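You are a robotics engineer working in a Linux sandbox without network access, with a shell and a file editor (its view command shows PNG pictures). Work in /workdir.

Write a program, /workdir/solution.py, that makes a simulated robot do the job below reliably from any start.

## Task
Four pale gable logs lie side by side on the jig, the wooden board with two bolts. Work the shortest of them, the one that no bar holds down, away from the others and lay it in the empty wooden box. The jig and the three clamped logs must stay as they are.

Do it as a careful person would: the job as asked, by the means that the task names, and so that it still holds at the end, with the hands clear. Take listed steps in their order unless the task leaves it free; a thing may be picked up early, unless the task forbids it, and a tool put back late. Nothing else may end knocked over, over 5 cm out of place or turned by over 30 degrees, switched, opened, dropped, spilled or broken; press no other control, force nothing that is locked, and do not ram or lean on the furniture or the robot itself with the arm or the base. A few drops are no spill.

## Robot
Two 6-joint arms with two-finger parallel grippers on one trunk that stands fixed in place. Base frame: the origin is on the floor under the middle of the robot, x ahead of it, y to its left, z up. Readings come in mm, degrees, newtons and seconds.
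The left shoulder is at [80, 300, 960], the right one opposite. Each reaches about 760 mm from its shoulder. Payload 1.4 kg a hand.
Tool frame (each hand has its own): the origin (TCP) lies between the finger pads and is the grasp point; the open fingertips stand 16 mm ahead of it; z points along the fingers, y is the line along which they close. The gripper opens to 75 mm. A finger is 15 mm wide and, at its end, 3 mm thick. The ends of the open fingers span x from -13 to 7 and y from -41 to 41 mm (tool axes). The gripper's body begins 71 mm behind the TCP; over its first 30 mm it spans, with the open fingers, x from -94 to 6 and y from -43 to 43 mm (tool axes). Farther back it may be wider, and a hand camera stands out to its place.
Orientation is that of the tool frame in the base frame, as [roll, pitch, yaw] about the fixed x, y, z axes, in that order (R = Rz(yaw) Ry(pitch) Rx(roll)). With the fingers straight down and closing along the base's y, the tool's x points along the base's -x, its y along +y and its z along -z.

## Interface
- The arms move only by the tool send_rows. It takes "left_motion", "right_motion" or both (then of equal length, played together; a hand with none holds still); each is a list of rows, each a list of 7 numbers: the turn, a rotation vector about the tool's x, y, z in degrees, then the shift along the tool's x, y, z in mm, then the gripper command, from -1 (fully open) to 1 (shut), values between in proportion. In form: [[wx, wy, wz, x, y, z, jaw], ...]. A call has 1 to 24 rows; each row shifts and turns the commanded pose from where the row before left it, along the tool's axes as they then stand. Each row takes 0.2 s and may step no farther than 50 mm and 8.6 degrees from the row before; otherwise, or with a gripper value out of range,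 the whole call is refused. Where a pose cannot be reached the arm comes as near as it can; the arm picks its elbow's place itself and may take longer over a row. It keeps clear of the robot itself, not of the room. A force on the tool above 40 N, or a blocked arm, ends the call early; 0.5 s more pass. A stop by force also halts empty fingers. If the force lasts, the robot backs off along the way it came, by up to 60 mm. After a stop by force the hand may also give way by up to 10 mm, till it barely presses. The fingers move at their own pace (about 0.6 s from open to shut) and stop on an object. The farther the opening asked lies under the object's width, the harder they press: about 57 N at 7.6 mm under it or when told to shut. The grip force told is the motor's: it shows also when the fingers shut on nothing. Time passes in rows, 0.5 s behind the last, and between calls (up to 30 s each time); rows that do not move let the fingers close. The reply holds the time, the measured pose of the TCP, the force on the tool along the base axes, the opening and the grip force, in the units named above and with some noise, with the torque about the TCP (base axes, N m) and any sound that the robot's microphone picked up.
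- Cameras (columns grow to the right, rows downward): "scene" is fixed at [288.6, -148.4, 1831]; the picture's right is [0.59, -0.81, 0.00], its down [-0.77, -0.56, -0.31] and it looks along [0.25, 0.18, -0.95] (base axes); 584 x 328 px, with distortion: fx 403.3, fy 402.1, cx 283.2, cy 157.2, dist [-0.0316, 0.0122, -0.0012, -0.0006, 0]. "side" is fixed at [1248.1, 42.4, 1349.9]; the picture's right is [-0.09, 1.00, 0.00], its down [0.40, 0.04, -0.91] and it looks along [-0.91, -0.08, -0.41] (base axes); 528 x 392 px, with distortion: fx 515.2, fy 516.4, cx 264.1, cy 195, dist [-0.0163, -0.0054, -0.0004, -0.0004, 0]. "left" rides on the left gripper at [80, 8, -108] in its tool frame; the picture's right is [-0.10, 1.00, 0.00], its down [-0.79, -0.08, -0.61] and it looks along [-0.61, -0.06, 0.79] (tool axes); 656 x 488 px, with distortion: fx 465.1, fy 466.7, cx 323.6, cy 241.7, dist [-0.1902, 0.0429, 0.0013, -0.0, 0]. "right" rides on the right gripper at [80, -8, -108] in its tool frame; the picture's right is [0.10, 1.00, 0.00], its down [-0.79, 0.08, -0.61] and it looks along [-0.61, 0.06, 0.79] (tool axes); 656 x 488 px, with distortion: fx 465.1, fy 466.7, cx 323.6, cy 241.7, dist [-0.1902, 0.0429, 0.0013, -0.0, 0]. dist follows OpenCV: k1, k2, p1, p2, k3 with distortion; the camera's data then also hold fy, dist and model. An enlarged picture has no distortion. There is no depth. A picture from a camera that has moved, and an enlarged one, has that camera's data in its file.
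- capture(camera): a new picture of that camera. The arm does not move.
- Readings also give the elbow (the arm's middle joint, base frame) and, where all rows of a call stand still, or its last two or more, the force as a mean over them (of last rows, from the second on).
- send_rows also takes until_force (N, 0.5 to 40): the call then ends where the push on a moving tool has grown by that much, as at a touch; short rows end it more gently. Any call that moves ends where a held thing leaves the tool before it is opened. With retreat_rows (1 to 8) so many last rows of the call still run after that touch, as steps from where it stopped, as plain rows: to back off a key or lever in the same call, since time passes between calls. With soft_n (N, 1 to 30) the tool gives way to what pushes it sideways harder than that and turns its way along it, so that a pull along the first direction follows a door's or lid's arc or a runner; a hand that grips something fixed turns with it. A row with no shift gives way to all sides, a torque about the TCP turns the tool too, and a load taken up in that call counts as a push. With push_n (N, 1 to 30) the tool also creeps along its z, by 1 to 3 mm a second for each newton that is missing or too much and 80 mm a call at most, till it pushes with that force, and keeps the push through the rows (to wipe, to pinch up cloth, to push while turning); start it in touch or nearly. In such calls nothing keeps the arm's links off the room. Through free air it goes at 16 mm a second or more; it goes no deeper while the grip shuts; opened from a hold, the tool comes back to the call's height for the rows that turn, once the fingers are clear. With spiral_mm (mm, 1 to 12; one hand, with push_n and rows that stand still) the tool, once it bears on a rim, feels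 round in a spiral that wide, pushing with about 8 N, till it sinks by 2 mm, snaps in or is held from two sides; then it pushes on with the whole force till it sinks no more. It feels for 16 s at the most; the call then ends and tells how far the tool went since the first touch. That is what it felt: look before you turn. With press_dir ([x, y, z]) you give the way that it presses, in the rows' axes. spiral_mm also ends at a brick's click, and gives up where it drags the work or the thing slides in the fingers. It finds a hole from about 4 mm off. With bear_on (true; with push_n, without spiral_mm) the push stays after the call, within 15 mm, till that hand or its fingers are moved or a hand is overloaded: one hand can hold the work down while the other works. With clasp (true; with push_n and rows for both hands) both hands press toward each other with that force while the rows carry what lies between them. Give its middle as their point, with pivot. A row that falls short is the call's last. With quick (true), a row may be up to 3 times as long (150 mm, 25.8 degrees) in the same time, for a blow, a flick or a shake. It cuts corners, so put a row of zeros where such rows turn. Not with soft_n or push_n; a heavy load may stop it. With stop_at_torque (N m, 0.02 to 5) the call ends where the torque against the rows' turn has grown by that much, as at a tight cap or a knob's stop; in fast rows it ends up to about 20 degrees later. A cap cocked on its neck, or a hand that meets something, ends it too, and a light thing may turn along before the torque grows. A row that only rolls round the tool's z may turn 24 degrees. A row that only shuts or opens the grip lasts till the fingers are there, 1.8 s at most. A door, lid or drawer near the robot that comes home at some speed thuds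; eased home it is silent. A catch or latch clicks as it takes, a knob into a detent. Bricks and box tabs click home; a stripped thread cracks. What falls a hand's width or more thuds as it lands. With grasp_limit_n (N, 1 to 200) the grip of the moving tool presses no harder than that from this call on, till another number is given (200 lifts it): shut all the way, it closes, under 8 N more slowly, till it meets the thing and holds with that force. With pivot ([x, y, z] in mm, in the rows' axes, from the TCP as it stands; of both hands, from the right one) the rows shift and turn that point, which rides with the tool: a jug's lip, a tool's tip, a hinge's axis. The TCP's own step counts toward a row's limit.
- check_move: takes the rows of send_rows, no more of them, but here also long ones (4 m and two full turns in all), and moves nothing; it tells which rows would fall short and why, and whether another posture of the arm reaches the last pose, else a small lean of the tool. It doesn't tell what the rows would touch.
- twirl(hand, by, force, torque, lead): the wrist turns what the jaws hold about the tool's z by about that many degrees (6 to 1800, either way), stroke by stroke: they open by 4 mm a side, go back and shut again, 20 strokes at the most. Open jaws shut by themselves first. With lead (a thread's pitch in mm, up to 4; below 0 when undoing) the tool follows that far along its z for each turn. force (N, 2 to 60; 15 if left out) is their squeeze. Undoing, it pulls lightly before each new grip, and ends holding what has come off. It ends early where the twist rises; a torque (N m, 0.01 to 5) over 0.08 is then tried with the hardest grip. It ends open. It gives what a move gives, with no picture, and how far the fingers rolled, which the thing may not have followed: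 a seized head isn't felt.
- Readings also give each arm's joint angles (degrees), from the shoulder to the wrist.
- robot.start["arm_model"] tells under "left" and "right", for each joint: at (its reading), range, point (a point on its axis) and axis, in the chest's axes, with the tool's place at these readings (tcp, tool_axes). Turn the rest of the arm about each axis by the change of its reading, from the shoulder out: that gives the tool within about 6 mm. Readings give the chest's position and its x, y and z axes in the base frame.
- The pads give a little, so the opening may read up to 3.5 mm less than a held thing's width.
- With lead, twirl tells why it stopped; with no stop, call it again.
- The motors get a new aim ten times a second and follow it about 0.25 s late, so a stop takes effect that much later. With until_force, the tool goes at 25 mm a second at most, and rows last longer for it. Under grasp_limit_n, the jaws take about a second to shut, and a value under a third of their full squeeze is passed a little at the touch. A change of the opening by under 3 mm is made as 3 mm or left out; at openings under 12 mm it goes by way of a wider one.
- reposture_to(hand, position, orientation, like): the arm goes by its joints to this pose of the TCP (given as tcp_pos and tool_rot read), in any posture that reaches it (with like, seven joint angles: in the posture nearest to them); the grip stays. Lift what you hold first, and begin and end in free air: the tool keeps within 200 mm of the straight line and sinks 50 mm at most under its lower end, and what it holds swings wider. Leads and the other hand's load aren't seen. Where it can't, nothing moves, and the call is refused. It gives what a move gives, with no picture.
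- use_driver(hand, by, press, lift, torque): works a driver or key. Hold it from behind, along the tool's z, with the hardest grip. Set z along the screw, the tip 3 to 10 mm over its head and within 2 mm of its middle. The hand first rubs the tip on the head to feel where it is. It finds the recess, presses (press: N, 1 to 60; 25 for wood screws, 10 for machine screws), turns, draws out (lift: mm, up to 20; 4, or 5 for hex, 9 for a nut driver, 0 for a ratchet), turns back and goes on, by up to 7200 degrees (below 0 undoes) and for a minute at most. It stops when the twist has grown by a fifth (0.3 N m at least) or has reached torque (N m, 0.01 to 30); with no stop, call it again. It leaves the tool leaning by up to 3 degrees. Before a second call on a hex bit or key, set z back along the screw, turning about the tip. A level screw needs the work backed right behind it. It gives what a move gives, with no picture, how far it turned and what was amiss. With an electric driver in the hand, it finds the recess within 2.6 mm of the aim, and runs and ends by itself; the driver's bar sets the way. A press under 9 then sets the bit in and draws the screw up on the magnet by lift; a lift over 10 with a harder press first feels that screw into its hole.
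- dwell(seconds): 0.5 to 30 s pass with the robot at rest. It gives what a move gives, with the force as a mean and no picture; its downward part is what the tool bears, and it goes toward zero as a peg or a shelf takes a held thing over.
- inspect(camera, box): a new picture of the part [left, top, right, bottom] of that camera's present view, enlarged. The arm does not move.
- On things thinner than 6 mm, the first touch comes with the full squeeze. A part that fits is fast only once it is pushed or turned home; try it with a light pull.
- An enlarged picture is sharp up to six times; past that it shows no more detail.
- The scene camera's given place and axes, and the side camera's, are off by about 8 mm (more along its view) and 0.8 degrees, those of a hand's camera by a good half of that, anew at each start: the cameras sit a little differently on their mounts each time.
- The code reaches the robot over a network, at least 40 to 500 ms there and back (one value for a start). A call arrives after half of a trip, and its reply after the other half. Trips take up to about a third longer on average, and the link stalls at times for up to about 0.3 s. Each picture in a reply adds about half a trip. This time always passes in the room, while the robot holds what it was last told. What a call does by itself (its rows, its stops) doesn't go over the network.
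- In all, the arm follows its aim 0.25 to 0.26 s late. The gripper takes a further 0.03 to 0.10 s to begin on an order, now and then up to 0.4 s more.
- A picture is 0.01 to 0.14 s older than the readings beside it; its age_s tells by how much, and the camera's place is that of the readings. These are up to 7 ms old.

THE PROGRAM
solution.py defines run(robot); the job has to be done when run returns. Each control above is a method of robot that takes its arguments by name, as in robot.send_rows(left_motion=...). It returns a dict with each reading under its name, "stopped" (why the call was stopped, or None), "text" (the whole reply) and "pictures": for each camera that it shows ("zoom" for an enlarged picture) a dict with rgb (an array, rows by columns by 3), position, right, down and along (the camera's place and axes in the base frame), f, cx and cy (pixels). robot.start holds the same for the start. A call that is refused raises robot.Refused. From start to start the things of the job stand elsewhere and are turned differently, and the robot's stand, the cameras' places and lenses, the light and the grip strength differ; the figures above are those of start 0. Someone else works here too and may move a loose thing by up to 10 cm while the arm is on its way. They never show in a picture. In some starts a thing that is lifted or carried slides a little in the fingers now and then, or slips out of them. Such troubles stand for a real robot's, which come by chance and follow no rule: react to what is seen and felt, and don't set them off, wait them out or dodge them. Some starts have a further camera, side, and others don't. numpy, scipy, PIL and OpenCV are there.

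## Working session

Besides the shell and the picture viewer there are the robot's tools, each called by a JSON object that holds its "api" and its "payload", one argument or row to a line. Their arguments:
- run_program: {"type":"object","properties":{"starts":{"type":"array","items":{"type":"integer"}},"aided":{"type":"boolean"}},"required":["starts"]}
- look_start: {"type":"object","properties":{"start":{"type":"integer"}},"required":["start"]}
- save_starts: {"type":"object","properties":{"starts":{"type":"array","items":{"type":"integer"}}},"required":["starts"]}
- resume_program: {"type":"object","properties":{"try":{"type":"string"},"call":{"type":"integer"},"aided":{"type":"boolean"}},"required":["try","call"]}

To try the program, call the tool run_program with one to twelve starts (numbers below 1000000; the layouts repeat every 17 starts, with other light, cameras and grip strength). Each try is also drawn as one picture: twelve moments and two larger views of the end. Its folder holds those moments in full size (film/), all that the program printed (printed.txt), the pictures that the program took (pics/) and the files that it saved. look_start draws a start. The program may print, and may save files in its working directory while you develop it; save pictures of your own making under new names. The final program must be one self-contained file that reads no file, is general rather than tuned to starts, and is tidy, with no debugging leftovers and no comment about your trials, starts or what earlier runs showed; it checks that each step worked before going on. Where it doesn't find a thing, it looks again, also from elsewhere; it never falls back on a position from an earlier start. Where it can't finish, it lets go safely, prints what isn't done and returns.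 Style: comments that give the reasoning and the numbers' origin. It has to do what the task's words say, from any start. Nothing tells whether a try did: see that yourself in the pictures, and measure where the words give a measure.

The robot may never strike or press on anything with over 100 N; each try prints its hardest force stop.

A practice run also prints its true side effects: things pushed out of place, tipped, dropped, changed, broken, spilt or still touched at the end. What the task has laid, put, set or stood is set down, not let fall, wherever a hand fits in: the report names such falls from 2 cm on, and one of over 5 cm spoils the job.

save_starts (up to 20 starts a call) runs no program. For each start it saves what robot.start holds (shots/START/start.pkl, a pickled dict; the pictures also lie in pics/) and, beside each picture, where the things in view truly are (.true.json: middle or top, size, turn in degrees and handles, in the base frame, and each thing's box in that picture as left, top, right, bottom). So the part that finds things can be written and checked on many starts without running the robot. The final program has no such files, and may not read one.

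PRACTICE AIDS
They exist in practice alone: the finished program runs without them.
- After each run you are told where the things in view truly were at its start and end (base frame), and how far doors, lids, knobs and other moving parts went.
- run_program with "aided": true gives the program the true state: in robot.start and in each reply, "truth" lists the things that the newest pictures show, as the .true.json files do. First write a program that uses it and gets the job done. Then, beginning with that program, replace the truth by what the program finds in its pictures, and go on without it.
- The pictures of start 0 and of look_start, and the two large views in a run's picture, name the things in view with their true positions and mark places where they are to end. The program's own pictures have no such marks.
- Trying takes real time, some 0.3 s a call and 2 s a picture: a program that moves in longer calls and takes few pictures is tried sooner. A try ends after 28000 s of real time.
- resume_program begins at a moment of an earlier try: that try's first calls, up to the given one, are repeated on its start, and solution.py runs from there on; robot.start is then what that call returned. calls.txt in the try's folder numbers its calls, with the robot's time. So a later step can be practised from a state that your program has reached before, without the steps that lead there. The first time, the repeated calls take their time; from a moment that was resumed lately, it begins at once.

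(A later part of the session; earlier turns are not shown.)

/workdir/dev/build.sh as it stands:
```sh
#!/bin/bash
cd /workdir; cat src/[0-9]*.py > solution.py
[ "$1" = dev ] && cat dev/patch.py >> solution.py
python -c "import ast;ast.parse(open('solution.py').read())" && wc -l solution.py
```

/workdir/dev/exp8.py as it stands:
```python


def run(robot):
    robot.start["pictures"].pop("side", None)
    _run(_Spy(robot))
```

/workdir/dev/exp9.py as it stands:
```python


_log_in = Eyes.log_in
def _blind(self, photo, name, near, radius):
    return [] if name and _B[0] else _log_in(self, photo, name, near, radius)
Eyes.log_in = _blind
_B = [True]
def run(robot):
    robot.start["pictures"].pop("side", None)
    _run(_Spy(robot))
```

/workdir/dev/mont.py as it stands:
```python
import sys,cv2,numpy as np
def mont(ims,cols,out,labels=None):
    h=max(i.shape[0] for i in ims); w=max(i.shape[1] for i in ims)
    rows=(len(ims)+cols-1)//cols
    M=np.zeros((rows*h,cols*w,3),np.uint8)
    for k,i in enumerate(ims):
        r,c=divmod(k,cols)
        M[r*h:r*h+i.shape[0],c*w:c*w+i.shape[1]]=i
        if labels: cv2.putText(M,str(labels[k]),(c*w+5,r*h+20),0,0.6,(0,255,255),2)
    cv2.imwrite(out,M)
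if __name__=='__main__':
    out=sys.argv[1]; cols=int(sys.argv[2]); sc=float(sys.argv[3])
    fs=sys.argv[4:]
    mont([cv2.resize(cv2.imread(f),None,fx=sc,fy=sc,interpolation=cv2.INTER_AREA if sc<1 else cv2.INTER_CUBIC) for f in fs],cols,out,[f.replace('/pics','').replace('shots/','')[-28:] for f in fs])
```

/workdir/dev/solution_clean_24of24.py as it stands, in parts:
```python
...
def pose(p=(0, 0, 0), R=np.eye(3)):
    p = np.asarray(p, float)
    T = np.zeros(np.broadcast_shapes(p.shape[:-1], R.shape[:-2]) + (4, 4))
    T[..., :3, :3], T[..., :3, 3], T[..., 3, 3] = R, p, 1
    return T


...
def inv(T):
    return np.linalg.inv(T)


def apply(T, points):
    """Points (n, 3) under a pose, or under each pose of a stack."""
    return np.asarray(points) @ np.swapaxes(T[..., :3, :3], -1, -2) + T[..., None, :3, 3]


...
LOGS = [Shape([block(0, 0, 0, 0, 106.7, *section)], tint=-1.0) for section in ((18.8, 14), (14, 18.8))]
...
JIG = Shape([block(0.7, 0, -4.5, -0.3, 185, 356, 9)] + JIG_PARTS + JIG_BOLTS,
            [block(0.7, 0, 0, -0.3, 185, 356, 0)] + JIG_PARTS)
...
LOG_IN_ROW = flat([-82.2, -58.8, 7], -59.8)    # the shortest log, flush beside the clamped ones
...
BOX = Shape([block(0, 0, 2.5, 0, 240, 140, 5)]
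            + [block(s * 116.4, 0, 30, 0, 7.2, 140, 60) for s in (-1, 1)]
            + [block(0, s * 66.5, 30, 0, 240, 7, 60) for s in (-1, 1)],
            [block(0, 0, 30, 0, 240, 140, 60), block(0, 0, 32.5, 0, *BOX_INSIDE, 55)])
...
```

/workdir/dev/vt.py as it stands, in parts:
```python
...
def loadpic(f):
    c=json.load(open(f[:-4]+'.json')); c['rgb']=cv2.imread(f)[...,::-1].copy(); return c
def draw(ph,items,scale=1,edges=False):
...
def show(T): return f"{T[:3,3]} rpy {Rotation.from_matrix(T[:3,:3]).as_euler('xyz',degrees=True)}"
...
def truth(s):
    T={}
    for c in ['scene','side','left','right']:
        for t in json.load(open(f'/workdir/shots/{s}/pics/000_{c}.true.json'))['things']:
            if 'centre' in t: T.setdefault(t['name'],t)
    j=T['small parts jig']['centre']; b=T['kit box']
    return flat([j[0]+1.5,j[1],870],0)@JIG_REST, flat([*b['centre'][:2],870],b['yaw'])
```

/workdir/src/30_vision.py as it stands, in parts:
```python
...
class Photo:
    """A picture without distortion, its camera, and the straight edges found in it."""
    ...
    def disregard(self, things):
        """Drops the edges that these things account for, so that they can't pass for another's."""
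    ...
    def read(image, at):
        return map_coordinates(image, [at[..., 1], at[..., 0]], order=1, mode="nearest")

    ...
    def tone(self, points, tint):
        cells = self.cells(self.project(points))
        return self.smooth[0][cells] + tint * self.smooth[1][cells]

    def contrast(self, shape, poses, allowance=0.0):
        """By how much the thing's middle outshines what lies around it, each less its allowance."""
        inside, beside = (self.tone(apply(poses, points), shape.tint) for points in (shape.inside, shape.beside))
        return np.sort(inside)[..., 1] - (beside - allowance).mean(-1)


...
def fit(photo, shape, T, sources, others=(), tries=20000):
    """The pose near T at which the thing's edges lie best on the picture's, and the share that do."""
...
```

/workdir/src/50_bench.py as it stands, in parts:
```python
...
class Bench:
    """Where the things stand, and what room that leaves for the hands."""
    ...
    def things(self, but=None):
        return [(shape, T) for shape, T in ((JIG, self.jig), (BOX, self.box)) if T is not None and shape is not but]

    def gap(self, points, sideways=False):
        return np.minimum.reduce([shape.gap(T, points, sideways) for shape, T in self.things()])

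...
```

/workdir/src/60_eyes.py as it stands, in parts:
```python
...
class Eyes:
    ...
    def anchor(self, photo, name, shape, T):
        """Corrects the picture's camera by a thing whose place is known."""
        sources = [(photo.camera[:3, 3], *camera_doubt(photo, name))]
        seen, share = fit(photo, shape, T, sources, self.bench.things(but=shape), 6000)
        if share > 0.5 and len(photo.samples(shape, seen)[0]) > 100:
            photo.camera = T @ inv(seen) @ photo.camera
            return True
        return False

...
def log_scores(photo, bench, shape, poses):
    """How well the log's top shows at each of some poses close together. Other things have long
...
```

View /workdir/dev/m.png

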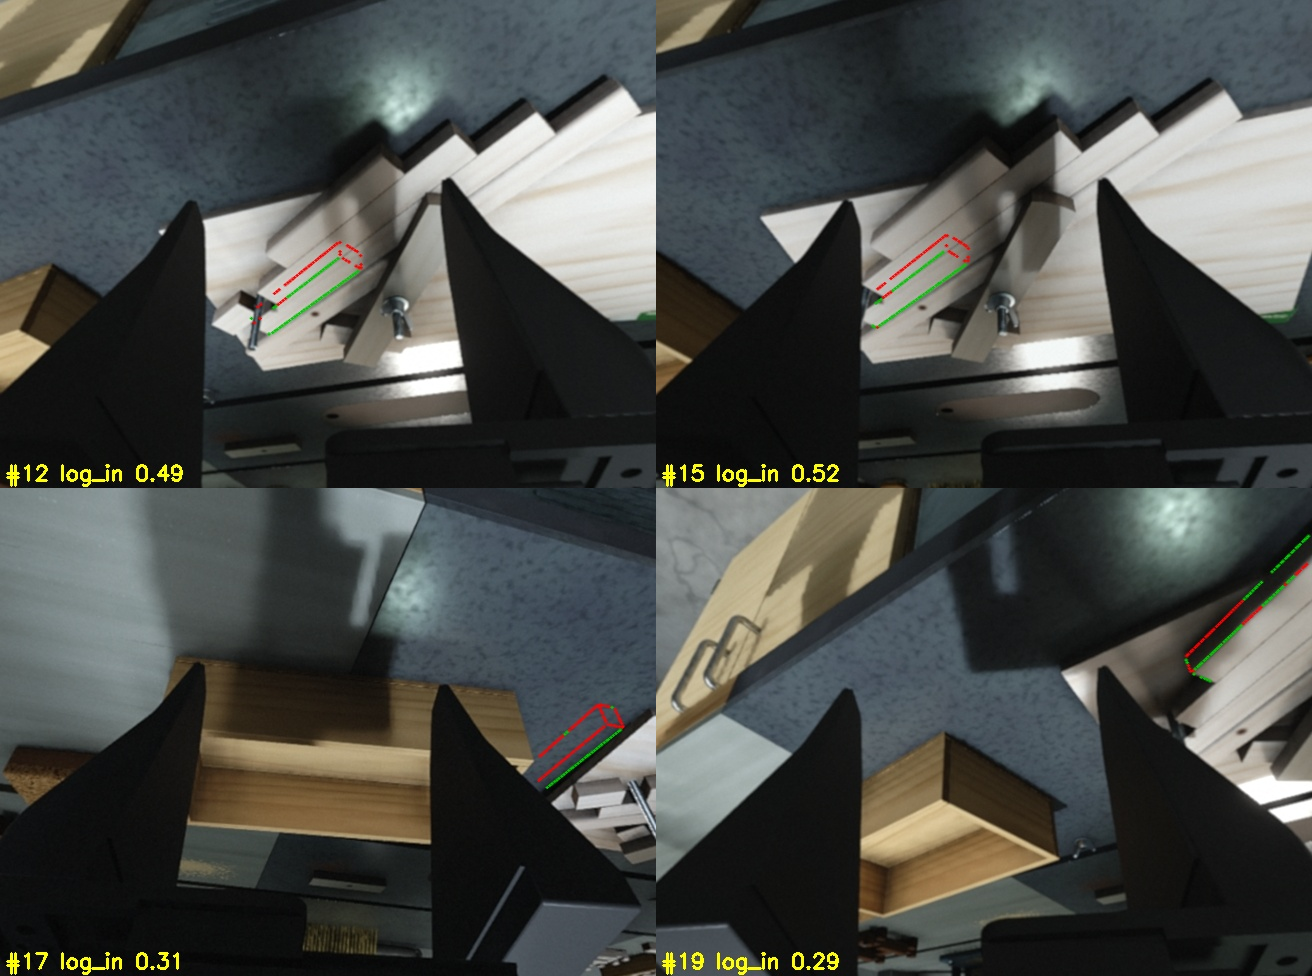

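```bash
cd /workdir; ls runs/037_start133/pics | head -30; grep SURVEY runs/037_start133/log.txt | head; cat dev/t38.py | head -40
```

```text
000_left.json
000_left.png
000_right.json
000_right.png
000_scene.json
000_scene.png
000_side.json
000_side.png
003_left.json
003_left.png
007_right.json
007_right.png
008_scene.json
008_scene.png
009_zoom.json
009_zoom.png
010_zoom.json
010_zoom.png
011_zoom.json
011_zoom.png
012_zoom.json
012_zoom.png
013_zoom.json
013_zoom.png
014_zoom.json
014_zoom.png
016_scene.json
016_scene.png
017_zoom.json
017_zoom.png
exec(open('/workdir/dev/vt.py').read())
res=pickle.load(open('/workdir/dev/cand.pkl','rb'))
for c,out in res[:2]: c['log']=max(out,key=lambda x:x[4])[3]
bad=('028_start91/pics/012','028_start91/pics/060','020_start32/pics/067','020_start32/pics/129','029_start54/pics/012','029_start59/pics/014')
res=[r for r in res if not any(b in r[0]['f'] for b in bad)]
def mk(q): return lambda ins,bes,oj: np.sort(ins)[1]-(np.quantile(bes-0.8*oj,q) if q else (bes-0.8*oj).mean())
for n,con in dict(mean=mk(0),med=mk(.5),q62=mk(.62),q72=mk(.72)).items():
    tr,fa,cs=[],[],[]
    for c,out in res:
        t=x=(0,0)
        for sh,w,vv,T,o,ins,bes,oj in out:
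            if vv!=1: continue
            k=con(ins,bes,oj); s=o*np.clip(4*k,0,1); l=(inv(c['log'])@T)
            if abs(l[0,3])<6 and abs(l[1,3])<6 and abs(l[0,0])>.98: t=max(t,(s,k))
            elif distance(T,c['log'])>110 or abs(l[1,3])>24: x=max(x,(s,k))
        tr.append(t[0]); fa.append(x[0]); cs.append(t[1])
    print(n,'true',np.sort(tr)[[0,1,2,3,5,10,25]].round(2).tolist(),'contrast',np.sort(cs)[[0,1,2,3,5,10,25,128]].round(2).tolist(),'false',np.sort(fa)[::-1][[0,1,2,5,10,25,128]].round(2).tolist())
```

```bash
cd /workdir; ls runs/037_start133/pics | grep -E "left|right" | head -20; cat > dev/t43.py <<'EOF'
exec(open('/workdir/dev/vt.py').read())
import glob
D='/workdir/runs/037_start133/pics/'
fs=[f for f in sorted(glob.glob(D+'*_left.png'))][2:4]
jig,box=truth(133%17)
b=Bench(); b.jig,b.box=jig,box
log=jig@LOG_IN_ROW
ims=[]
for f in fs:
    ph=Photo(loadpic(f))
    M=pose([80,8,-108]); 
    seen,sh=fit(ph,JIG,jig,[(ph.camera[:3,3],3,12)],[(BOX,box)],20000); ph.camera=jig@inv(seen)@ph.camera
    ph.disregard(b.things())
    T,s=fit(ph,LOGS[0],log,[(log[:3,3],[2,2,1.5],[2.5,2.5,1.5])],b.things(),800)
    on_jig = JIG.gap(b.jig, apply(T, LOGS[0].beside)) < 20
    print(f,sh,s,show(T),'score',log_scores(ph,b,LOGS[0],T[None]),'contrast',ph.contrast(LOGS[0],T[None],0.8*on_jig).round(2).tolist(),on_jig)
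    print(ph.tone(apply(T,LOGS[0].inside),-1).round(2).tolist(),ph.tone(apply(T,LOGS[0].beside),-1).round(2).tolist())
    ims.append(draw(ph,[(LOGS[0],T)],1.5,True))
mont(ims,2,'/workdir/dev/m.png')
EOF
python dev/t43.py
```

```text
000_left.json
000_left.png
000_right.json
000_right.png
003_left.json
003_left.png
007_right.json
007_right.png
031_left.json
031_left.png
037_left.json
037_left.png
043_right.json
043_right.png
050_left.json
050_left.png
068_left.json
068_left.png
074_left.json
074_left.png
/workdir/runs/037_start133/pics/031_left.png 0.41828278 0.41278255 [586.2 170.8 887. ] rpy [  4.6  -2.2 -59.9] score [0.3] contrast [0.24] [False  True  True  True  True  True  True  True]
[4.480000019073486, 4.5, 4.96999979019165, 4.739999771118164, 5.300000190734863, 5.28000020980835] [5.119999885559082, 4.380000114440918, 5.460000038146973, 3.869999885559082, 4.96999979019165, 5.380000114440918, 5.139999866485596, 5.349999904632568]
/workdir/runs/037_start133/pics/037_left.png 0.42086837 0.46541286 [586.2 170.9 886.9] rpy [  5.1  -2.3 -59.7] score [0.5] contrast [0.9] [False  True  True  True  True  True  True  True]
[4.550000190734863, 4.480000019073486, 5.039999961853027, 4.96999979019165, 5.210000038146973, 5.190000057220459] [4.260000228881836, 3.4000000953674316, 4.349999904632568, 3.859999895095825, 4.820000171661377, 3.7699999809265137, 5.019999980926514, 5.260000228881836]
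```

View /workdir/dev/m.png

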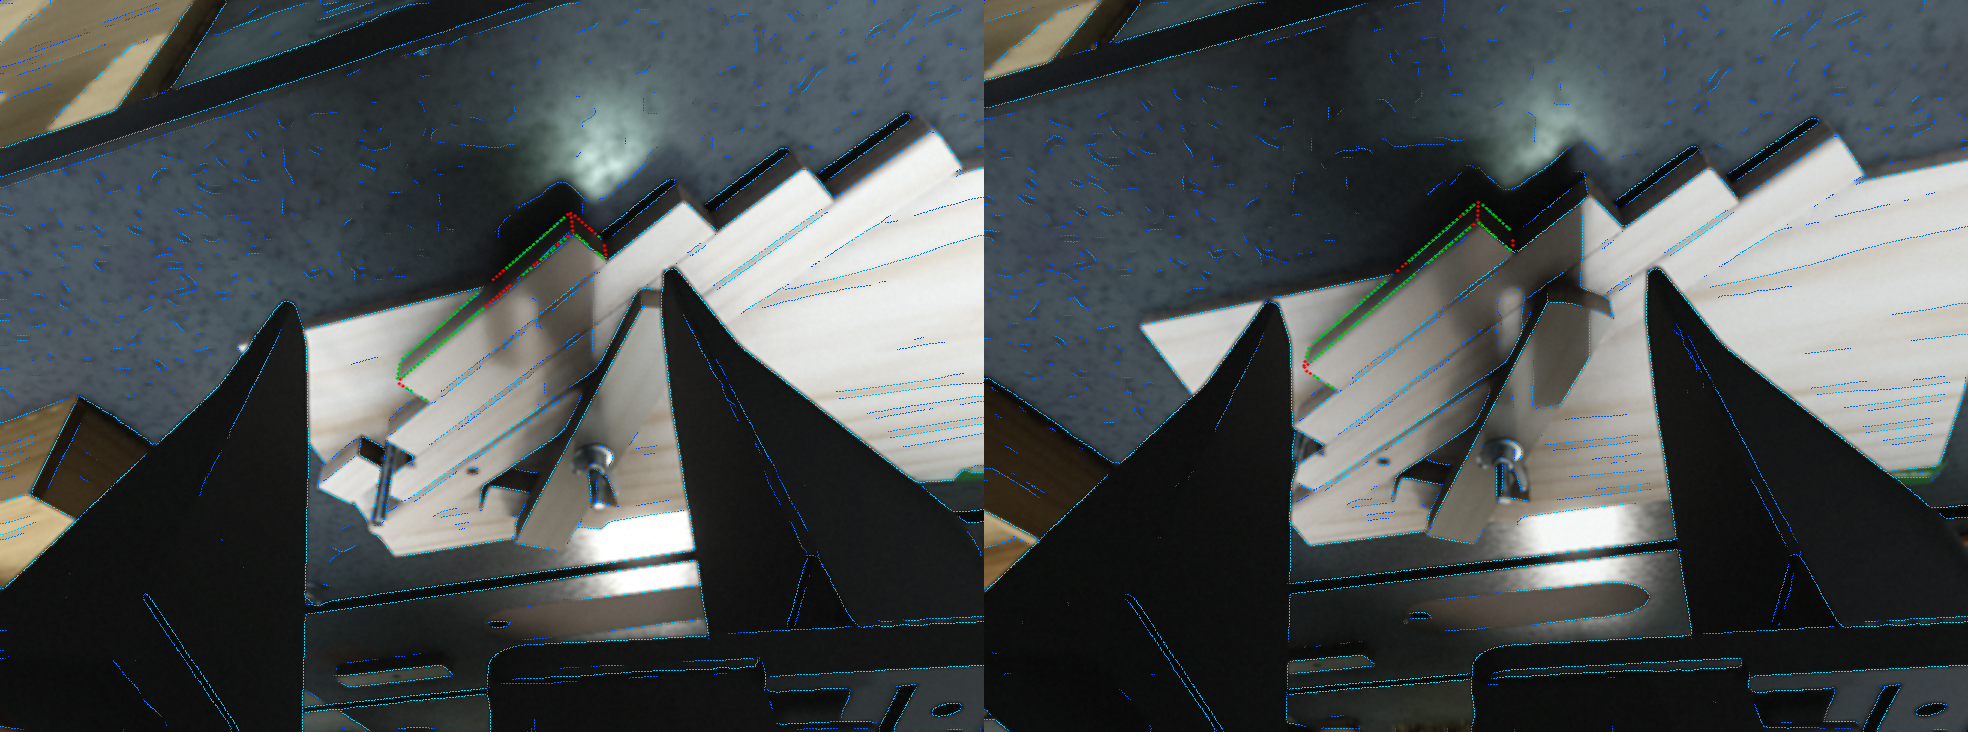

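```bash
cd /workdir; sed -i 's/if share > 0.5 and len(photo.samples(shape, seen)\[0\]) > 100:/if share > 0.45 and len(photo.samples(shape, seen)[0]) > 100:/' src/60_eyes.py; grep -n "share > 0.45" src/60_eyes.py; dev/build.sh dev; cat dev/exp9.py >> solution.py
```

```text
71:        if share > 0.45 and len(photo.samples(shape, seen)[0]) > 100:
1375 solution.py
```

{"api": "run_program", "payload": {
  "starts": [133,140,146],
  "aided": true
}}

```text
start 133: the program ran to its end; ended at 557 s after 242 calls; force stops 0; side effects: none; picture: runs/038_start133/film.png
truly, at the start (base frame, mm): shortest gable log middle [586.0, 171.0, 887.0], turned -60.0 degrees; kit box top [675.0, -161.0, 875.0], turned 98.0 degrees; short gable log middle [602.0, 181.0, 888.0], turned -60.0 degrees; long gable log middle [619.0, 191.0, 890.0], turned -60.0 degrees; longest gable log middle [636.0, 201.0, 891.0], turned -60.0 degrees; small parts jig middle [667.0, 230.0, 905.0], turned -90.0 degrees; long hold-down bar middle [659.0, 197.0, 906.0], turned -33.0 degrees; left wing nut middle [661.0, 195.0, 921.0], turned -90.0 degrees; kit box middle [675.0, -161.0, 900.0], turned 98.0 degrees; heel block middle [717.0, 161.0, 897.0], turned -120.0 degrees; heel block middle [665.0, 71.0, 893.0], turned -60.0 degrees; eraser middle [785.0, 390.0, 876.0], turned -102.0 degrees; sanding block middle [800.0, -370.0, 885.0], turned -82.0 degrees; pine offcut middle [791.0, -190.0, 877.0], turned -133.0 degrees; pine offcut middle [800.0, -145.0, 877.0], turned -9.0 degrees; pine offcut middle [794.0, -100.0, 877.0], turned -125.0 degrees
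truly, at the end (base frame, mm): shortest gable log middle [690.0, -207.0, 882.0], turned 8.0 degrees; kit box top [675.0, -161.0, 875.0], turned 98.0 degrees; short gable log middle [602.0, 181.0, 888.0], turned -60.0 degrees; long gable log middle [619.0, 191.0, 890.0], turned -60.0 degrees; longest gable log middle [636.0, 201.0, 891.0], turned -60.0 degrees; long hold-down bar middle [659.0, 197.0, 906.0], turned -33.0 degrees; left wing nut middle [661.0, 195.0, 921.0], turned -90.0 degrees; small parts jig middle [667.0, 230.0, 905.0], turned -90.0 degrees; kit box middle [675.0, -161.0, 900.0], turned 98.0 degrees
Setback: the log is not where it was seen
The shortest log lies in the box.

start 140: the program ran to its end; ended at 375 s after 180 calls; force stops 0; side effects: none; picture: runs/038_start140/film.png
truly, at the start (base frame, mm): shortest gable log middle [586.0, 221.0, 887.0], turned -60.0 degrees; kit box top [614.0, -109.0, 875.0], turned -125.0 degrees; short gable log middle [602.0, 231.0, 888.0], turned -60.0 degrees; long gable log middle [619.0, 241.0, 890.0], turned -60.0 degrees; longest gable log middle [636.0, 251.0, 891.0], turned -60.0 degrees; long hold-down bar middle [659.0, 247.0, 906.0], turned -33.0 degrees; left wing nut middle [661.0, 245.0, 921.0], turned -90.0 degrees; small parts jig middle [667.0, 280.0, 905.0], turned -90.0 degrees; kit box middle [614.0, -109.0, 900.0], turned -125.0 degrees; heel block middle [665.0, 121.0, 893.0], turned -60.0 degrees; heel block middle [717.0, 211.0, 897.0], turned -120.0 degrees; sanding block middle [800.0, -320.0, 885.0], turned -82.0 degrees; eraser middle [785.0, 440.0, 876.0], turned -102.0 degrees; pine offcut middle [791.0, -140.0, 877.0], turned -133.0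 degrees; pine offcut middle [800.0, -95.0, 877.0], turned -9.0 degrees
truly, at the end (base frame, mm): shortest gable log middle [607.0, -124.0, 882.0], turned 55.0 degrees; kit box top [614.0, -109.0, 875.0], turned -125.0 degrees; short gable log middle [603.0, 231.0, 888.0], turned -60.0 degrees; long gable log middle [619.0, 241.0, 890.0], turned -60.0 degrees; longest gable log middle [636.0, 251.0, 891.0], turned -60.0 degrees; left wing nut middle [661.0, 245.0, 921.0], turned -90.0 degrees; long hold-down bar middle [659.0, 247.0, 906.0], turned -33.0 degrees; small parts jig middle [667.0, 280.0, 905.0], turned -90.0 degrees; kit box middle [614.0, -109.0, 900.0], turned -125.0 degrees; heel block middle [665.0, 121.0, 893.0], turned -60.0 degrees; heel block middle [717.0, 211.0, 897.0], turned -120.0 degrees
The shortest log lies in the box.

start 146: the program ran to its end; ended at 527 s after 236 calls; force stops 0; side effects: none; picture: runs/038_start146/film.png
truly, at the start (base frame, mm): shortest gable log middle [586.0, 171.0, 887.0], turned -60.0 degrees; kit box top [641.0, -127.0, 875.0], turned 77.0 degrees; short gable log middle [602.0, 181.0, 888.0], turned -60.0 degrees; long gable log middle [619.0, 191.0, 890.0], turned -60.0 degrees; longest gable log middle [636.0, 201.0, 891.0], turned -60.0 degrees; long hold-down bar middle [659.0, 197.0, 906.0], turned -33.0 degrees; small parts jig middle [667.0, 230.0, 905.0], turned -90.0 degrees; left wing nut middle [661.0, 195.0, 921.0], turned -90.0 degrees; kit box middle [641.0, -127.0, 900.0], turned 77.0 degrees; heel block middle [717.0, 161.0, 897.0], turned -120.0 degrees; heel block middle [665.0, 71.0, 893.0], turned -60.0 degrees; eraser middle [785.0, 390.0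, 876.0], turned -102.0 degrees; sanding block middle [800.0, -370.0, 885.0], turned -82.0 degrees; pine offcut middle [791.0, -190.0, 877.0], turned -133.0 degrees; pine offcut middle [800.0, -145.0, 877.0], turned -9.0 degrees; pine offcut middle [794.0, -100.0, 877.0], turned -125.0 degrees
truly, at the end (base frame, mm): shortest gable log middle [635.0, -175.0, 882.0], turned -13.0 degrees; kit box top [641.0, -127.0, 875.0], turned 77.0 degrees; short gable log middle [603.0, 181.0, 888.0], turned -60.0 degrees; long gable log middle [619.0, 191.0, 890.0], turned -60.0 degrees; longest gable log middle [637.0, 201.0, 891.0], turned -60.0 degrees; long hold-down bar middle [659.0, 198.0, 906.0], turned -33.0 degrees; left wing nut middle [662.0, 196.0, 921.0], turned -90.0 degrees; small parts jig middle [667.0, 230.0, 905.0], turned -90.0 degrees; kit box middle [641.0, -127.0, 900.0], turned 77.0 degrees
Setback: the log is not where it was seen
The shortest log lies in the box.
```

```bash
cd /workdir; dev/build.sh dev; cat dev/exp8.py >> solution.py
```

```text
1375 solution.py
```

{"api": "run_program", "payload": {
  "starts": [2010,33,9,1011,1017,152],
  "aided": true
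}}

```text
start 2010: the program ran to its end; ended at 249 s after 116 calls; force stops 0; side effects: none; picture: runs/039_start2010/film.png
truly, at the start (base frame, mm): shortest gable log middle [586.0, 221.0, 887.0], turned -60.0 degrees; kit box top [614.0, -109.0, 875.0], turned -125.0 degrees; short gable log middle [602.0, 231.0, 888.0], turned -60.0 degrees; long gable log middle [619.0, 241.0, 890.0], turned -60.0 degrees; longest gable log middle [636.0, 251.0, 891.0], turned -60.0 degrees; long hold-down bar middle [659.0, 247.0, 906.0], turned -33.0 degrees; left wing nut middle [661.0, 245.0, 921.0], turned -90.0 degrees; small parts jig middle [667.0, 280.0, 905.0], turned -90.0 degrees; kit box middle [614.0, -109.0, 900.0], turned -125.0 degrees; heel block middle [665.0, 121.0, 893.0], turned -60.0 degrees; heel block middle [717.0, 211.0, 897.0], turned -120.0 degrees; sanding block middle [800.0, -320.0, 885.0], turned -82.0 degrees; eraser middle [785.0, 440.0, 876.0], turned -102.0 degrees; pine offcut middle [791.0, -140.0, 877.0], turned -133.0 degrees; pine offcut middle [800.0, -95.0, 877.0], turned -9.0 degrees
truly, at the end (base frame, mm): shortest gable log middle [601.0, -125.0, 882.0], turned 55.0 degrees; kit box top [614.0, -109.0, 875.0], turned -125.0 degrees; short gable log middle [602.0, 231.0, 888.0], turned -60.0 degrees; long gable log middle [619.0, 241.0, 890.0], turned -60.0 degrees; longest gable log middle [636.0, 251.0, 891.0], turned -60.0 degrees; long hold-down bar middle [659.0, 248.0, 906.0], turned -33.0 degrees; left wing nut middle [661.0, 246.0, 921.0], turned -90.0 degrees; small parts jig middle [667.0, 280.0, 905.0], turned -90.0 degrees; kit box middle [614.0, -109.0, 900.0], turned -125.0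 degrees; heel block middle [664.0, 121.0, 893.0], turned -60.0 degrees; heel block middle [717.0, 211.0, 897.0], turned -120.0 degrees
The shortest log lies in the box.

start 33: the program ran to its end; ended at 160 s after 101 calls; force stops 0; side effects: none; picture: runs/039_start33/film.png
truly, at the start (base frame, mm): shortest gable log middle [536.0, 171.0, 887.0], turned -60.0 degrees; kit box top [541.0, -108.0, 875.0], turned -119.0 degrees; short gable log middle [552.0, 181.0, 888.0], turned -60.0 degrees; long gable log middle [569.0, 191.0, 890.0], turned -60.0 degrees; longest gable log middle [586.0, 201.0, 891.0], turned -60.0 degrees; small parts jig middle [617.0, 230.0, 905.0], turned -90.0 degrees; long hold-down bar middle [609.0, 197.0, 906.0], turned -33.0 degrees; left wing nut middle [611.0, 195.0, 921.0], turned -90.0 degrees; kit box middle [541.0, -108.0, 900.0], turned -119.0 degrees; heel block middle [667.0, 161.0, 897.0], turned -120.0 degrees; heel block middle [615.0, 71.0, 893.0], turned -60.0 degrees; sanding block middle [750.0, -370.0, 885.0], turned -82.0 degrees; pine offcut middle [741.0, -190.0, 877.0], turned -133.0 degrees; pine offcut middle [750.0, -145.0, 877.0], turned -9.0 degrees; pine offcut middle [744.0, -100.0, 877.0], turned -125.0 degrees; left cupboard door middle [510.0, -252.0, 461.0], turned to 0.0 degrees (shut 0.0, open 110.0)
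truly, at the end (base frame, mm): shortest gable log middle [542.0, -132.0, 882.0], turned 51.0 degrees; kit box top [541.0, -108.0, 875.0], turned -119.0 degrees; short gable log middle [553.0, 181.0, 888.0], turned -60.0 degrees; long gable log middle [569.0, 191.0, 890.0], turned -60.0 degrees; longest gable log middle [586.0, 201.0, 891.0], turned -60.0 degrees; long hold-down bar middle [609.0, 197.0, 906.0], turned -33.0 degrees; left wing nut middle [611.0, 195.0, 921.0], turned -90.0 degrees; small parts jig middle [617.0, 230.0, 905.0], turned -90.0 degrees; kit box middle [541.0, -108.0, 900.0], turned -119.0 degrees; heel block middle [667.0, 161.0, 897.0], turned -120.0 degrees; heel block middle [615.0, 71.0, 893.0], turned -60.0 degrees
truly, parts that move: left cupboard door turns from 0 (shut) to 110 (open) degrees: 0 at the start, 0 to 0 on the way, 0 at the end
The shortest log lies in the box.

start 9: the program ran to its end; ended at 215 s after 107 calls; force stops 0; side effects: none; picture: runs/039_start9/film.png
truly, at the start (base frame, mm): shortest gable log middle [536.0, 121.0, 887.0], turned -60.0 degrees; kit box top [522.0, -278.0, 875.0], turned -100.0 degrees; kit box middle [522.0, -278.0, 900.0], turned -100.0 degrees; short gable log middle [552.0, 131.0, 888.0], turned -60.0 degrees; long gable log middle [569.0, 141.0, 890.0], turned -60.0 degrees; longest gable log middle [586.0, 151.0, 891.0], turned -60.0 degrees; small parts jig middle [617.0, 180.0, 905.0], turned -90.0 degrees; long hold-down bar middle [609.0, 147.0, 906.0], turned -33.0 degrees; left wing nut middle [611.0, 145.0, 921.0], turned -90.0 degrees; heel block middle [667.0, 111.0, 897.0], turned -120.0 degrees; heel block middle [615.0, 21.0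, 893.0], turned -60.0 degrees; pine offcut middle [741.0, -240.0, 877.0], turned -133.0 degrees
truly, at the end (base frame, mm): shortest gable log middle [519.0, -286.0, 882.0], turned 80.0 degrees; kit box top [522.0, -278.0, 875.0], turned -100.0 degrees; kit box middle [522.0, -278.0, 900.0], turned -100.0 degrees; short gable log middle [552.0, 131.0, 888.0], turned -60.0 degrees; long gable log middle [569.0, 141.0, 890.0], turned -60.0 degrees; longest gable log middle [586.0, 151.0, 891.0], turned -60.0 degrees; small parts jig middle [617.0, 180.0, 905.0], turned -90.0 degrees; long hold-down bar middle [609.0, 147.0, 906.0], turned -33.0 degrees; left wing nut middle [611.0, 145.0, 921.0], turned -90.0 degrees
The shortest log lies in the box.

start 1011: the program ran to its end; ended at 197 s after 108 calls; force stops 0; side effects: none; picture: runs/039_start1011/film.png
truly, at the start (base frame, mm): shortest gable log middle [586.0, 171.0, 887.0], turned -60.0 degrees; kit box top [602.0, -129.0, 875.0], turned -41.0 degrees; short gable log middle [602.0, 181.0, 888.0], turned -60.0 degrees; long gable log middle [619.0, 191.0, 890.0], turned -60.0 degrees; longest gable log middle [636.0, 201.0, 891.0], turned -60.0 degrees; kit box middle [602.0, -129.0, 900.0], turned -41.0 degrees; long hold-down bar middle [659.0, 197.0, 906.0], turned -33.0 degrees; small parts jig middle [667.0, 230.0, 905.0], turned -90.0 degrees; left wing nut middle [661.0, 195.0, 921.0], turned -90.0 degrees; heel block middle [717.0, 161.0, 897.0], turned -120.0 degrees; heel block middle [665.0, 71.0, 893.0], turned -60.0 degrees; eraser middle [785.0, 390.0, 876.0], turned -102.0 degrees; sanding block middle [800.0, -370.0, 885.0], turned -82.0 degrees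; pine offcut middle [791.0, -190.0, 877.0], turned -133.0 degrees; pine offcut middle [800.0, -145.0, 877.0], turned -9.0 degrees; pine offcut middle [794.0, -100.0, 877.0], turned -125.0 degrees
truly, at the end (base frame, mm): shortest gable log middle [595.0, -110.0, 882.0], turned -31.0 degrees; kit box top [602.0, -129.0, 875.0], turned -41.0 degrees; short gable log middle [602.0, 181.0, 888.0], turned -60.0 degrees; long gable log middle [619.0, 191.0, 890.0], turned -60.0 degrees; longest gable log middle [636.0, 201.0, 891.0], turned -60.0 degrees; kit box middle [602.0, -129.0, 900.0], turned -41.0 degrees; long hold-down bar middle [659.0, 197.0, 906.0], turned -33.0 degrees; left wing nut middle [661.0, 195.0, 921.0], turned -90.0 degrees; small parts jig middle [667.0, 230.0, 905.0], turned -90.0 degrees
The shortest log lies in the box.

start 1017: the program ran to its end; ended at 210 s after 109 calls; force stops 0; side effects: none; picture: runs/039_start1017/film.png
truly, at the start (base frame, mm): shortest gable log middle [586.0, 171.0, 887.0], turned -60.0 degrees; kit box top [675.0, -161.0, 875.0], turned 98.0 degrees; short gable log middle [602.0, 181.0, 888.0], turned -60.0 degrees; long gable log middle [619.0, 191.0, 890.0], turned -60.0 degrees; longest gable log middle [636.0, 201.0, 891.0], turned -60.0 degrees; long hold-down bar middle [659.0, 197.0, 906.0], turned -33.0 degrees; small parts jig middle [667.0, 230.0, 905.0], turned -90.0 degrees; left wing nut middle [661.0, 195.0, 921.0], turned -90.0 degrees; kit box middle [675.0, -161.0, 900.0], turned 98.0 degrees; heel block middle [717.0, 161.0, 897.0], turned -120.0 degrees; heel block middle [665.0, 71.0, 893.0], turned -60.0 degrees; eraser middle [785.0, 390.0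, 876.0], turned -102.0 degrees; sanding block middle [800.0, -370.0, 885.0], turned -82.0 degrees; pine offcut middle [791.0, -190.0, 877.0], turned -133.0 degrees; pine offcut middle [800.0, -145.0, 877.0], turned -9.0 degrees
truly, at the end (base frame, mm): shortest gable log middle [691.0, -208.0, 882.0], turned 9.0 degrees; kit box top [675.0, -161.0, 875.0], turned 98.0 degrees; short gable log middle [602.0, 181.0, 888.0], turned -60.0 degrees; long gable log middle [619.0, 191.0, 890.0], turned -60.0 degrees; longest gable log middle [636.0, 201.0, 891.0], turned -60.0 degrees; long hold-down bar middle [659.0, 198.0, 906.0], turned -33.0 degrees; left wing nut middle [661.0, 196.0, 921.0], turned -90.0 degrees; small parts jig middle [667.0, 230.0, 905.0], turned -90.0 degrees; kit box middle [675.0, -161.0, 900.0], turned 98.0 degrees; heel block middle [717.0, 161.0, 897.0], turned -120.0 degrees
The shortest log lies in the box.

start 152: the program ran to its end; ended at 215 s after 119 calls; force stops 0; side effects: none; picture: runs/039_start152/film.png
truly, at the start (base frame, mm): shortest gable log middle [536.0, 171.0, 887.0], turned -60.0 degrees; kit box top [541.0, -108.0, 875.0], turned -119.0 degrees; short gable log middle [552.0, 181.0, 888.0], turned -60.0 degrees; long gable log middle [569.0, 191.0, 890.0], turned -60.0 degrees; longest gable log middle [586.0, 201.0, 891.0], turned -60.0 degrees; small parts jig middle [617.0, 230.0, 905.0], turned -90.0 degrees; long hold-down bar middle [609.0, 197.0, 906.0], turned -33.0 degrees; kit box middle [541.0, -108.0, 900.0], turned -119.0 degrees; left wing nut middle [611.0, 195.0, 921.0], turned -90.0 degrees; heel block middle [667.0, 161.0, 897.0], turned -120.0 degrees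; heel block middle [615.0, 71.0, 893.0], turned -60.0 degrees; eraser middle [735.0, 390.0, 876.0], turned -102.0 degrees; sanding block middle [750.0, -370.0, 885.0], turned -82.0 degrees; pine offcut middle [741.0, -190.0, 877.0], turned -133.0 degrees; pine offcut middle [750.0, -145.0, 877.0], turned -9.0 degrees; pine offcut middle [744.0, -100.0, 877.0], turned -125.0 degrees
truly, at the end (base frame, mm): shortest gable log middle [531.0, -127.0, 882.0], turned 60.0 degrees; kit box top [541.0, -108.0, 875.0], turned -119.0 degrees; short gable log middle [552.0, 181.0, 888.0], turned -60.0 degrees; long gable log middle [569.0, 191.0, 890.0], turned -60.0 degrees; longest gable log middle [586.0, 201.0, 891.0], turned -60.0 degrees; left wing nut middle [611.0, 195.0, 921.0], turned -90.0 degrees; long hold-down bar middle [609.0, 198.0, 906.0], turned -33.0 degrees; small parts jig middle [617.0, 230.0, 905.0], turned -90.0 degrees; kit box middle [541.0, -108.0, 900.0], turned -119.0 degrees; heel block middle [667.0, 161.0, 897.0], turned -120.0 degrees; heel block middle [614.0, 71.0, 893.0], turned -60.0 degrees; eraser middle [735.0, 390.0, 876.0], turned -102.0 degrees; sanding block middle [750.0, -370.0, 885.0], turned -82.0 degrees
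truly, parts that move: left cupboard door turns from 0 (shut) to 110 (open) degrees: 0 at the start, 0 to 0 on the way, 0 at the end
Setback: the log is not where it was seen
The shortest log lies in the box.
```

```bash
cd /workdir; cp -r src dev/src_v6; dev/build.sh dev; cat dev/exp6.py >> solution.py
```

```text
1375 solution.py
```

{"api": "run_program", "payload": {
  "starts": [160,163,166,169],
  "aided": true
}}

```text
start 160: the program ran to its end; ended at 312 s after 189 calls; force stops 0; side effects: none; picture: runs/040_start160/film.png
truly, at the start (base frame, mm): shortest gable log middle [586.0, 221.0, 887.0], turned -60.0 degrees; kit box top [628.0, -59.0, 875.0], turned -1.0 degrees; short gable log middle [602.0, 231.0, 888.0], turned -60.0 degrees; long gable log middle [619.0, 241.0, 890.0], turned -60.0 degrees; longest gable log middle [636.0, 251.0, 891.0], turned -60.0 degrees; long hold-down bar middle [659.0, 247.0, 906.0], turned -33.0 degrees; left wing nut middle [661.0, 245.0, 921.0], turned -90.0 degrees; small parts jig middle [667.0, 280.0, 905.0], turned -90.0 degrees; heel block middle [665.0, 121.0, 893.0], turned -60.0 degrees; heel block middle [717.0, 211.0, 897.0], turned -120.0 degrees; kit box middle [628.0, -59.0, 900.0], turned -1.0 degrees; sanding block middle [800.0, -320.0, 885.0], turned -82.0 degrees; eraser middle [785.0, 440.0, 876.0], turned -102.0 degrees; pine offcut middle [791.0, -140.0, 877.0], turned -133.0 degrees; pine offcut middle [800.0, -95.0, 877.0], turned -9.0 degrees
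truly, at the end (base frame, mm): shortest gable log middle [610.0, -46.0, 882.0], turned 9.0 degrees; kit box top [628.0, -59.0, 875.0], turned -1.0 degrees; short gable log middle [602.0, 231.0, 888.0], turned -60.0 degrees; long gable log middle [619.0, 241.0, 890.0], turned -60.0 degrees; longest gable log middle [636.0, 251.0, 891.0], turned -60.0 degrees; long hold-down bar middle [659.0, 247.0, 906.0], turned -33.0 degrees; left wing nut middle [661.0, 245.0, 921.0], turned -90.0 degrees; small parts jig middle [667.0, 280.0, 905.0], turned -90.0 degrees; heel block middle [665.0, 121.0, 893.0], turned -60.0 degrees
Setback: fake slip 1
Setback: fake slip 2
Setback: fake slip 3
The shortest log lies in the box.

start 163: the program ran to its end; ended at 428 s after 216 calls; force stops 0; side effects: none; picture: runs/040_start163/film.png
truly, at the start (base frame, mm): shortest gable log middle [586.0, 171.0, 887.0], turned -60.0 degrees; kit box top [641.0, -127.0, 875.0], turned 77.0 degrees; short gable log middle [602.0, 181.0, 888.0], turned -60.0 degrees; long gable log middle [619.0, 191.0, 890.0], turned -60.0 degrees; longest gable log middle [636.0, 201.0, 891.0], turned -60.0 degrees; long hold-down bar middle [659.0, 197.0, 906.0], turned -33.0 degrees; small parts jig middle [667.0, 230.0, 905.0], turned -90.0 degrees; left wing nut middle [661.0, 195.0, 921.0], turned -90.0 degrees; kit box middle [641.0, -127.0, 900.0], turned 77.0 degrees; heel block middle [717.0, 161.0, 897.0], turned -120.0 degrees; heel block middle [665.0, 71.0, 893.0], turned -60.0 degrees; eraser middle [785.0, 390.0, 876.0], turned -102.0 degrees; sanding block middle [800.0, -370.0, 885.0], turned -82.0 degrees; pine offcut middle [791.0, -190.0, 877.0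], turned -133.0 degrees; pine offcut middle [800.0, -145.0, 877.0], turned -9.0 degrees; pine offcut middle [794.0, -100.0, 877.0], turned -125.0 degrees
truly, at the end (base frame, mm): shortest gable log middle [631.0, -173.0, 882.0], turned -13.0 degrees; kit box top [641.0, -127.0, 875.0], turned 77.0 degrees; short gable log middle [603.0, 181.0, 888.0], turned -60.0 degrees; long gable log middle [619.0, 191.0, 890.0], turned -60.0 degrees; longest gable log middle [636.0, 201.0, 891.0], turned -60.0 degrees; long hold-down bar middle [659.0, 197.0, 906.0], turned -33.0 degrees; left wing nut middle [661.0, 195.0, 921.0], turned -90.0 degrees; small parts jig middle [667.0, 230.0, 905.0], turned -90.0 degrees; kit box middle [641.0, -127.0, 900.0], turned 77.0 degrees
Setback: the log is not where it was seen
Setback: fake slip 1
Setback: fake slip 2
The shortest log lies in the box.

start 166: the program ran to its end; ended at 348 s after 187 calls; force stops 0; side effects: none; picture: runs/040_start166/film.png
truly, at the start (base frame, mm): shortest gable log middle [536.0, 171.0, 887.0], turned -60.0 degrees; kit box top [546.0, -120.0, 875.0], turned 106.0 degrees; short gable log middle [552.0, 181.0, 888.0], turned -60.0 degrees; long gable log middle [569.0, 191.0, 890.0], turned -60.0 degrees; longest gable log middle [586.0, 201.0, 891.0], turned -60.0 degrees; small parts jig middle [617.0, 230.0, 905.0], turned -90.0 degrees; kit box middle [546.0, -120.0, 900.0], turned 106.0 degrees; long hold-down bar middle [609.0, 197.0, 906.0], turned -33.0 degrees; left wing nut middle [611.0, 195.0, 921.0], turned -90.0 degrees; heel block middle [667.0, 161.0, 897.0], turned -120.0 degrees; heel block middle [615.0, 71.0, 893.0], turned -60.0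 degrees; eraser middle [735.0, 390.0, 876.0], turned -102.0 degrees; sanding block middle [750.0, -370.0, 885.0], turned -82.0 degrees; pine offcut middle [741.0, -190.0, 877.0], turned -133.0 degrees; pine offcut middle [750.0, -145.0, 877.0], turned -9.0 degrees; pine offcut middle [744.0, -100.0, 877.0], turned -125.0 degrees
truly, at the end (base frame, mm): shortest gable log middle [566.0, -148.0, 885.0], turned 77.0 degrees; kit box top [546.0, -120.0, 875.0], turned 107.0 degrees; short gable log middle [552.0, 181.0, 888.0], turned -60.0 degrees; long gable log middle [569.0, 191.0, 890.0], turned -60.0 degrees; longest gable log middle [586.0, 201.0, 891.0], turned -60.0 degrees; long hold-down bar middle [609.0, 197.0, 906.0], turned -33.0 degrees; left wing nut middle [611.0, 195.0, 921.0], turned -90.0 degrees; kit box middle [546.0, -120.0, 900.0], turned 107.0 degrees; small parts jig middle [617.0, 230.0, 905.0], turned -90.0 degrees; heel block middle [667.0, 161.0, 897.0], turned -120.0 degrees; heel block middle [614.0, 71.0, 893.0], turned -60.0 degrees; eraser middle [735.0, 390.0, 876.0], turned -102.0 degrees; sanding block middle [750.0, -370.0, 885.0], turned -82.0 degrees
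Setback: fake slip 1
Setback: fake slip 2
Setback: fake slip 3
Setback: the box is not where it was seen
The shortest log lies in the box.

start 169: the program ran to its end; ended at 400 s after 211 calls; force stops 0; side effects: none; picture: runs/040_start169/film.png
truly, at the start (base frame, mm): shortest gable log middle [536.0, 171.0, 887.0], turned -60.0 degrees; kit box top [541.0, -108.0, 875.0], turned -119.0 degrees; short gable log middle [552.0, 181.0, 888.0], turned -60.0 degrees; long gable log middle [569.0, 191.0, 890.0], turned -60.0 degrees; longest gable log middle [586.0, 201.0, 891.0], turned -60.0 degrees; small parts jig middle [617.0, 230.0, 905.0], turned -90.0 degrees; long hold-down bar middle [609.0, 197.0, 906.0], turned -33.0 degrees; kit box middle [541.0, -108.0, 900.0], turned -119.0 degrees; left wing nut middle [611.0, 195.0, 921.0], turned -90.0 degrees; heel block middle [667.0, 161.0, 897.0], turned -120.0 degrees; heel block middle [615.0, 71.0, 893.0], turned -60.0 degrees; eraser middle [735.0, 390.0, 876.0], turned -102.0 degrees; sanding block middle [750.0, -370.0, 885.0], turned -82.0 degrees; pine offcut middle [741.0, -190.0, 877.0], turned -133.0 degrees; pine offcut middle [750.0, -145.0, 877.0], turned -9.0 degrees; pine offcut middle [744.0, -100.0, 877.0], turned -125.0 degrees
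truly, at the end (base frame, mm): shortest gable log middle [537.0, -114.0, 885.0], turned 60.0 degrees; kit box top [541.0, -108.0, 875.0], turned -119.0 degrees; short gable log middle [553.0, 181.0, 888.0], turned -60.0 degrees; long gable log middle [569.0, 191.0, 890.0], turned -60.0 degrees; longest gable log middle [586.0, 201.0, 891.0], turned -60.0 degrees; kit box middle [541.0, -108.0, 900.0], turned -119.0 degrees; long hold-down bar middle [609.0, 197.0, 906.0], turned -33.0 degrees; left wing nut middle [611.0, 195.0, 921.0], turned -90.0 degrees; small parts jig middle [617.0, 230.0, 905.0], turned -90.0 degrees; heel block middle [667.0, 161.0, 897.0], turned -120.0 degrees; heel block middle [615.0, 71.0, 893.0], turned -60.0 degrees; eraser middle [735.0, 390.0, 876.0], turned -102.0 degrees
Setback: fake slip 1
Setback: fake slip 2
Setback: fake slip 3
Setback: the box is not where it was seen
The shortest log lies in the box.
```

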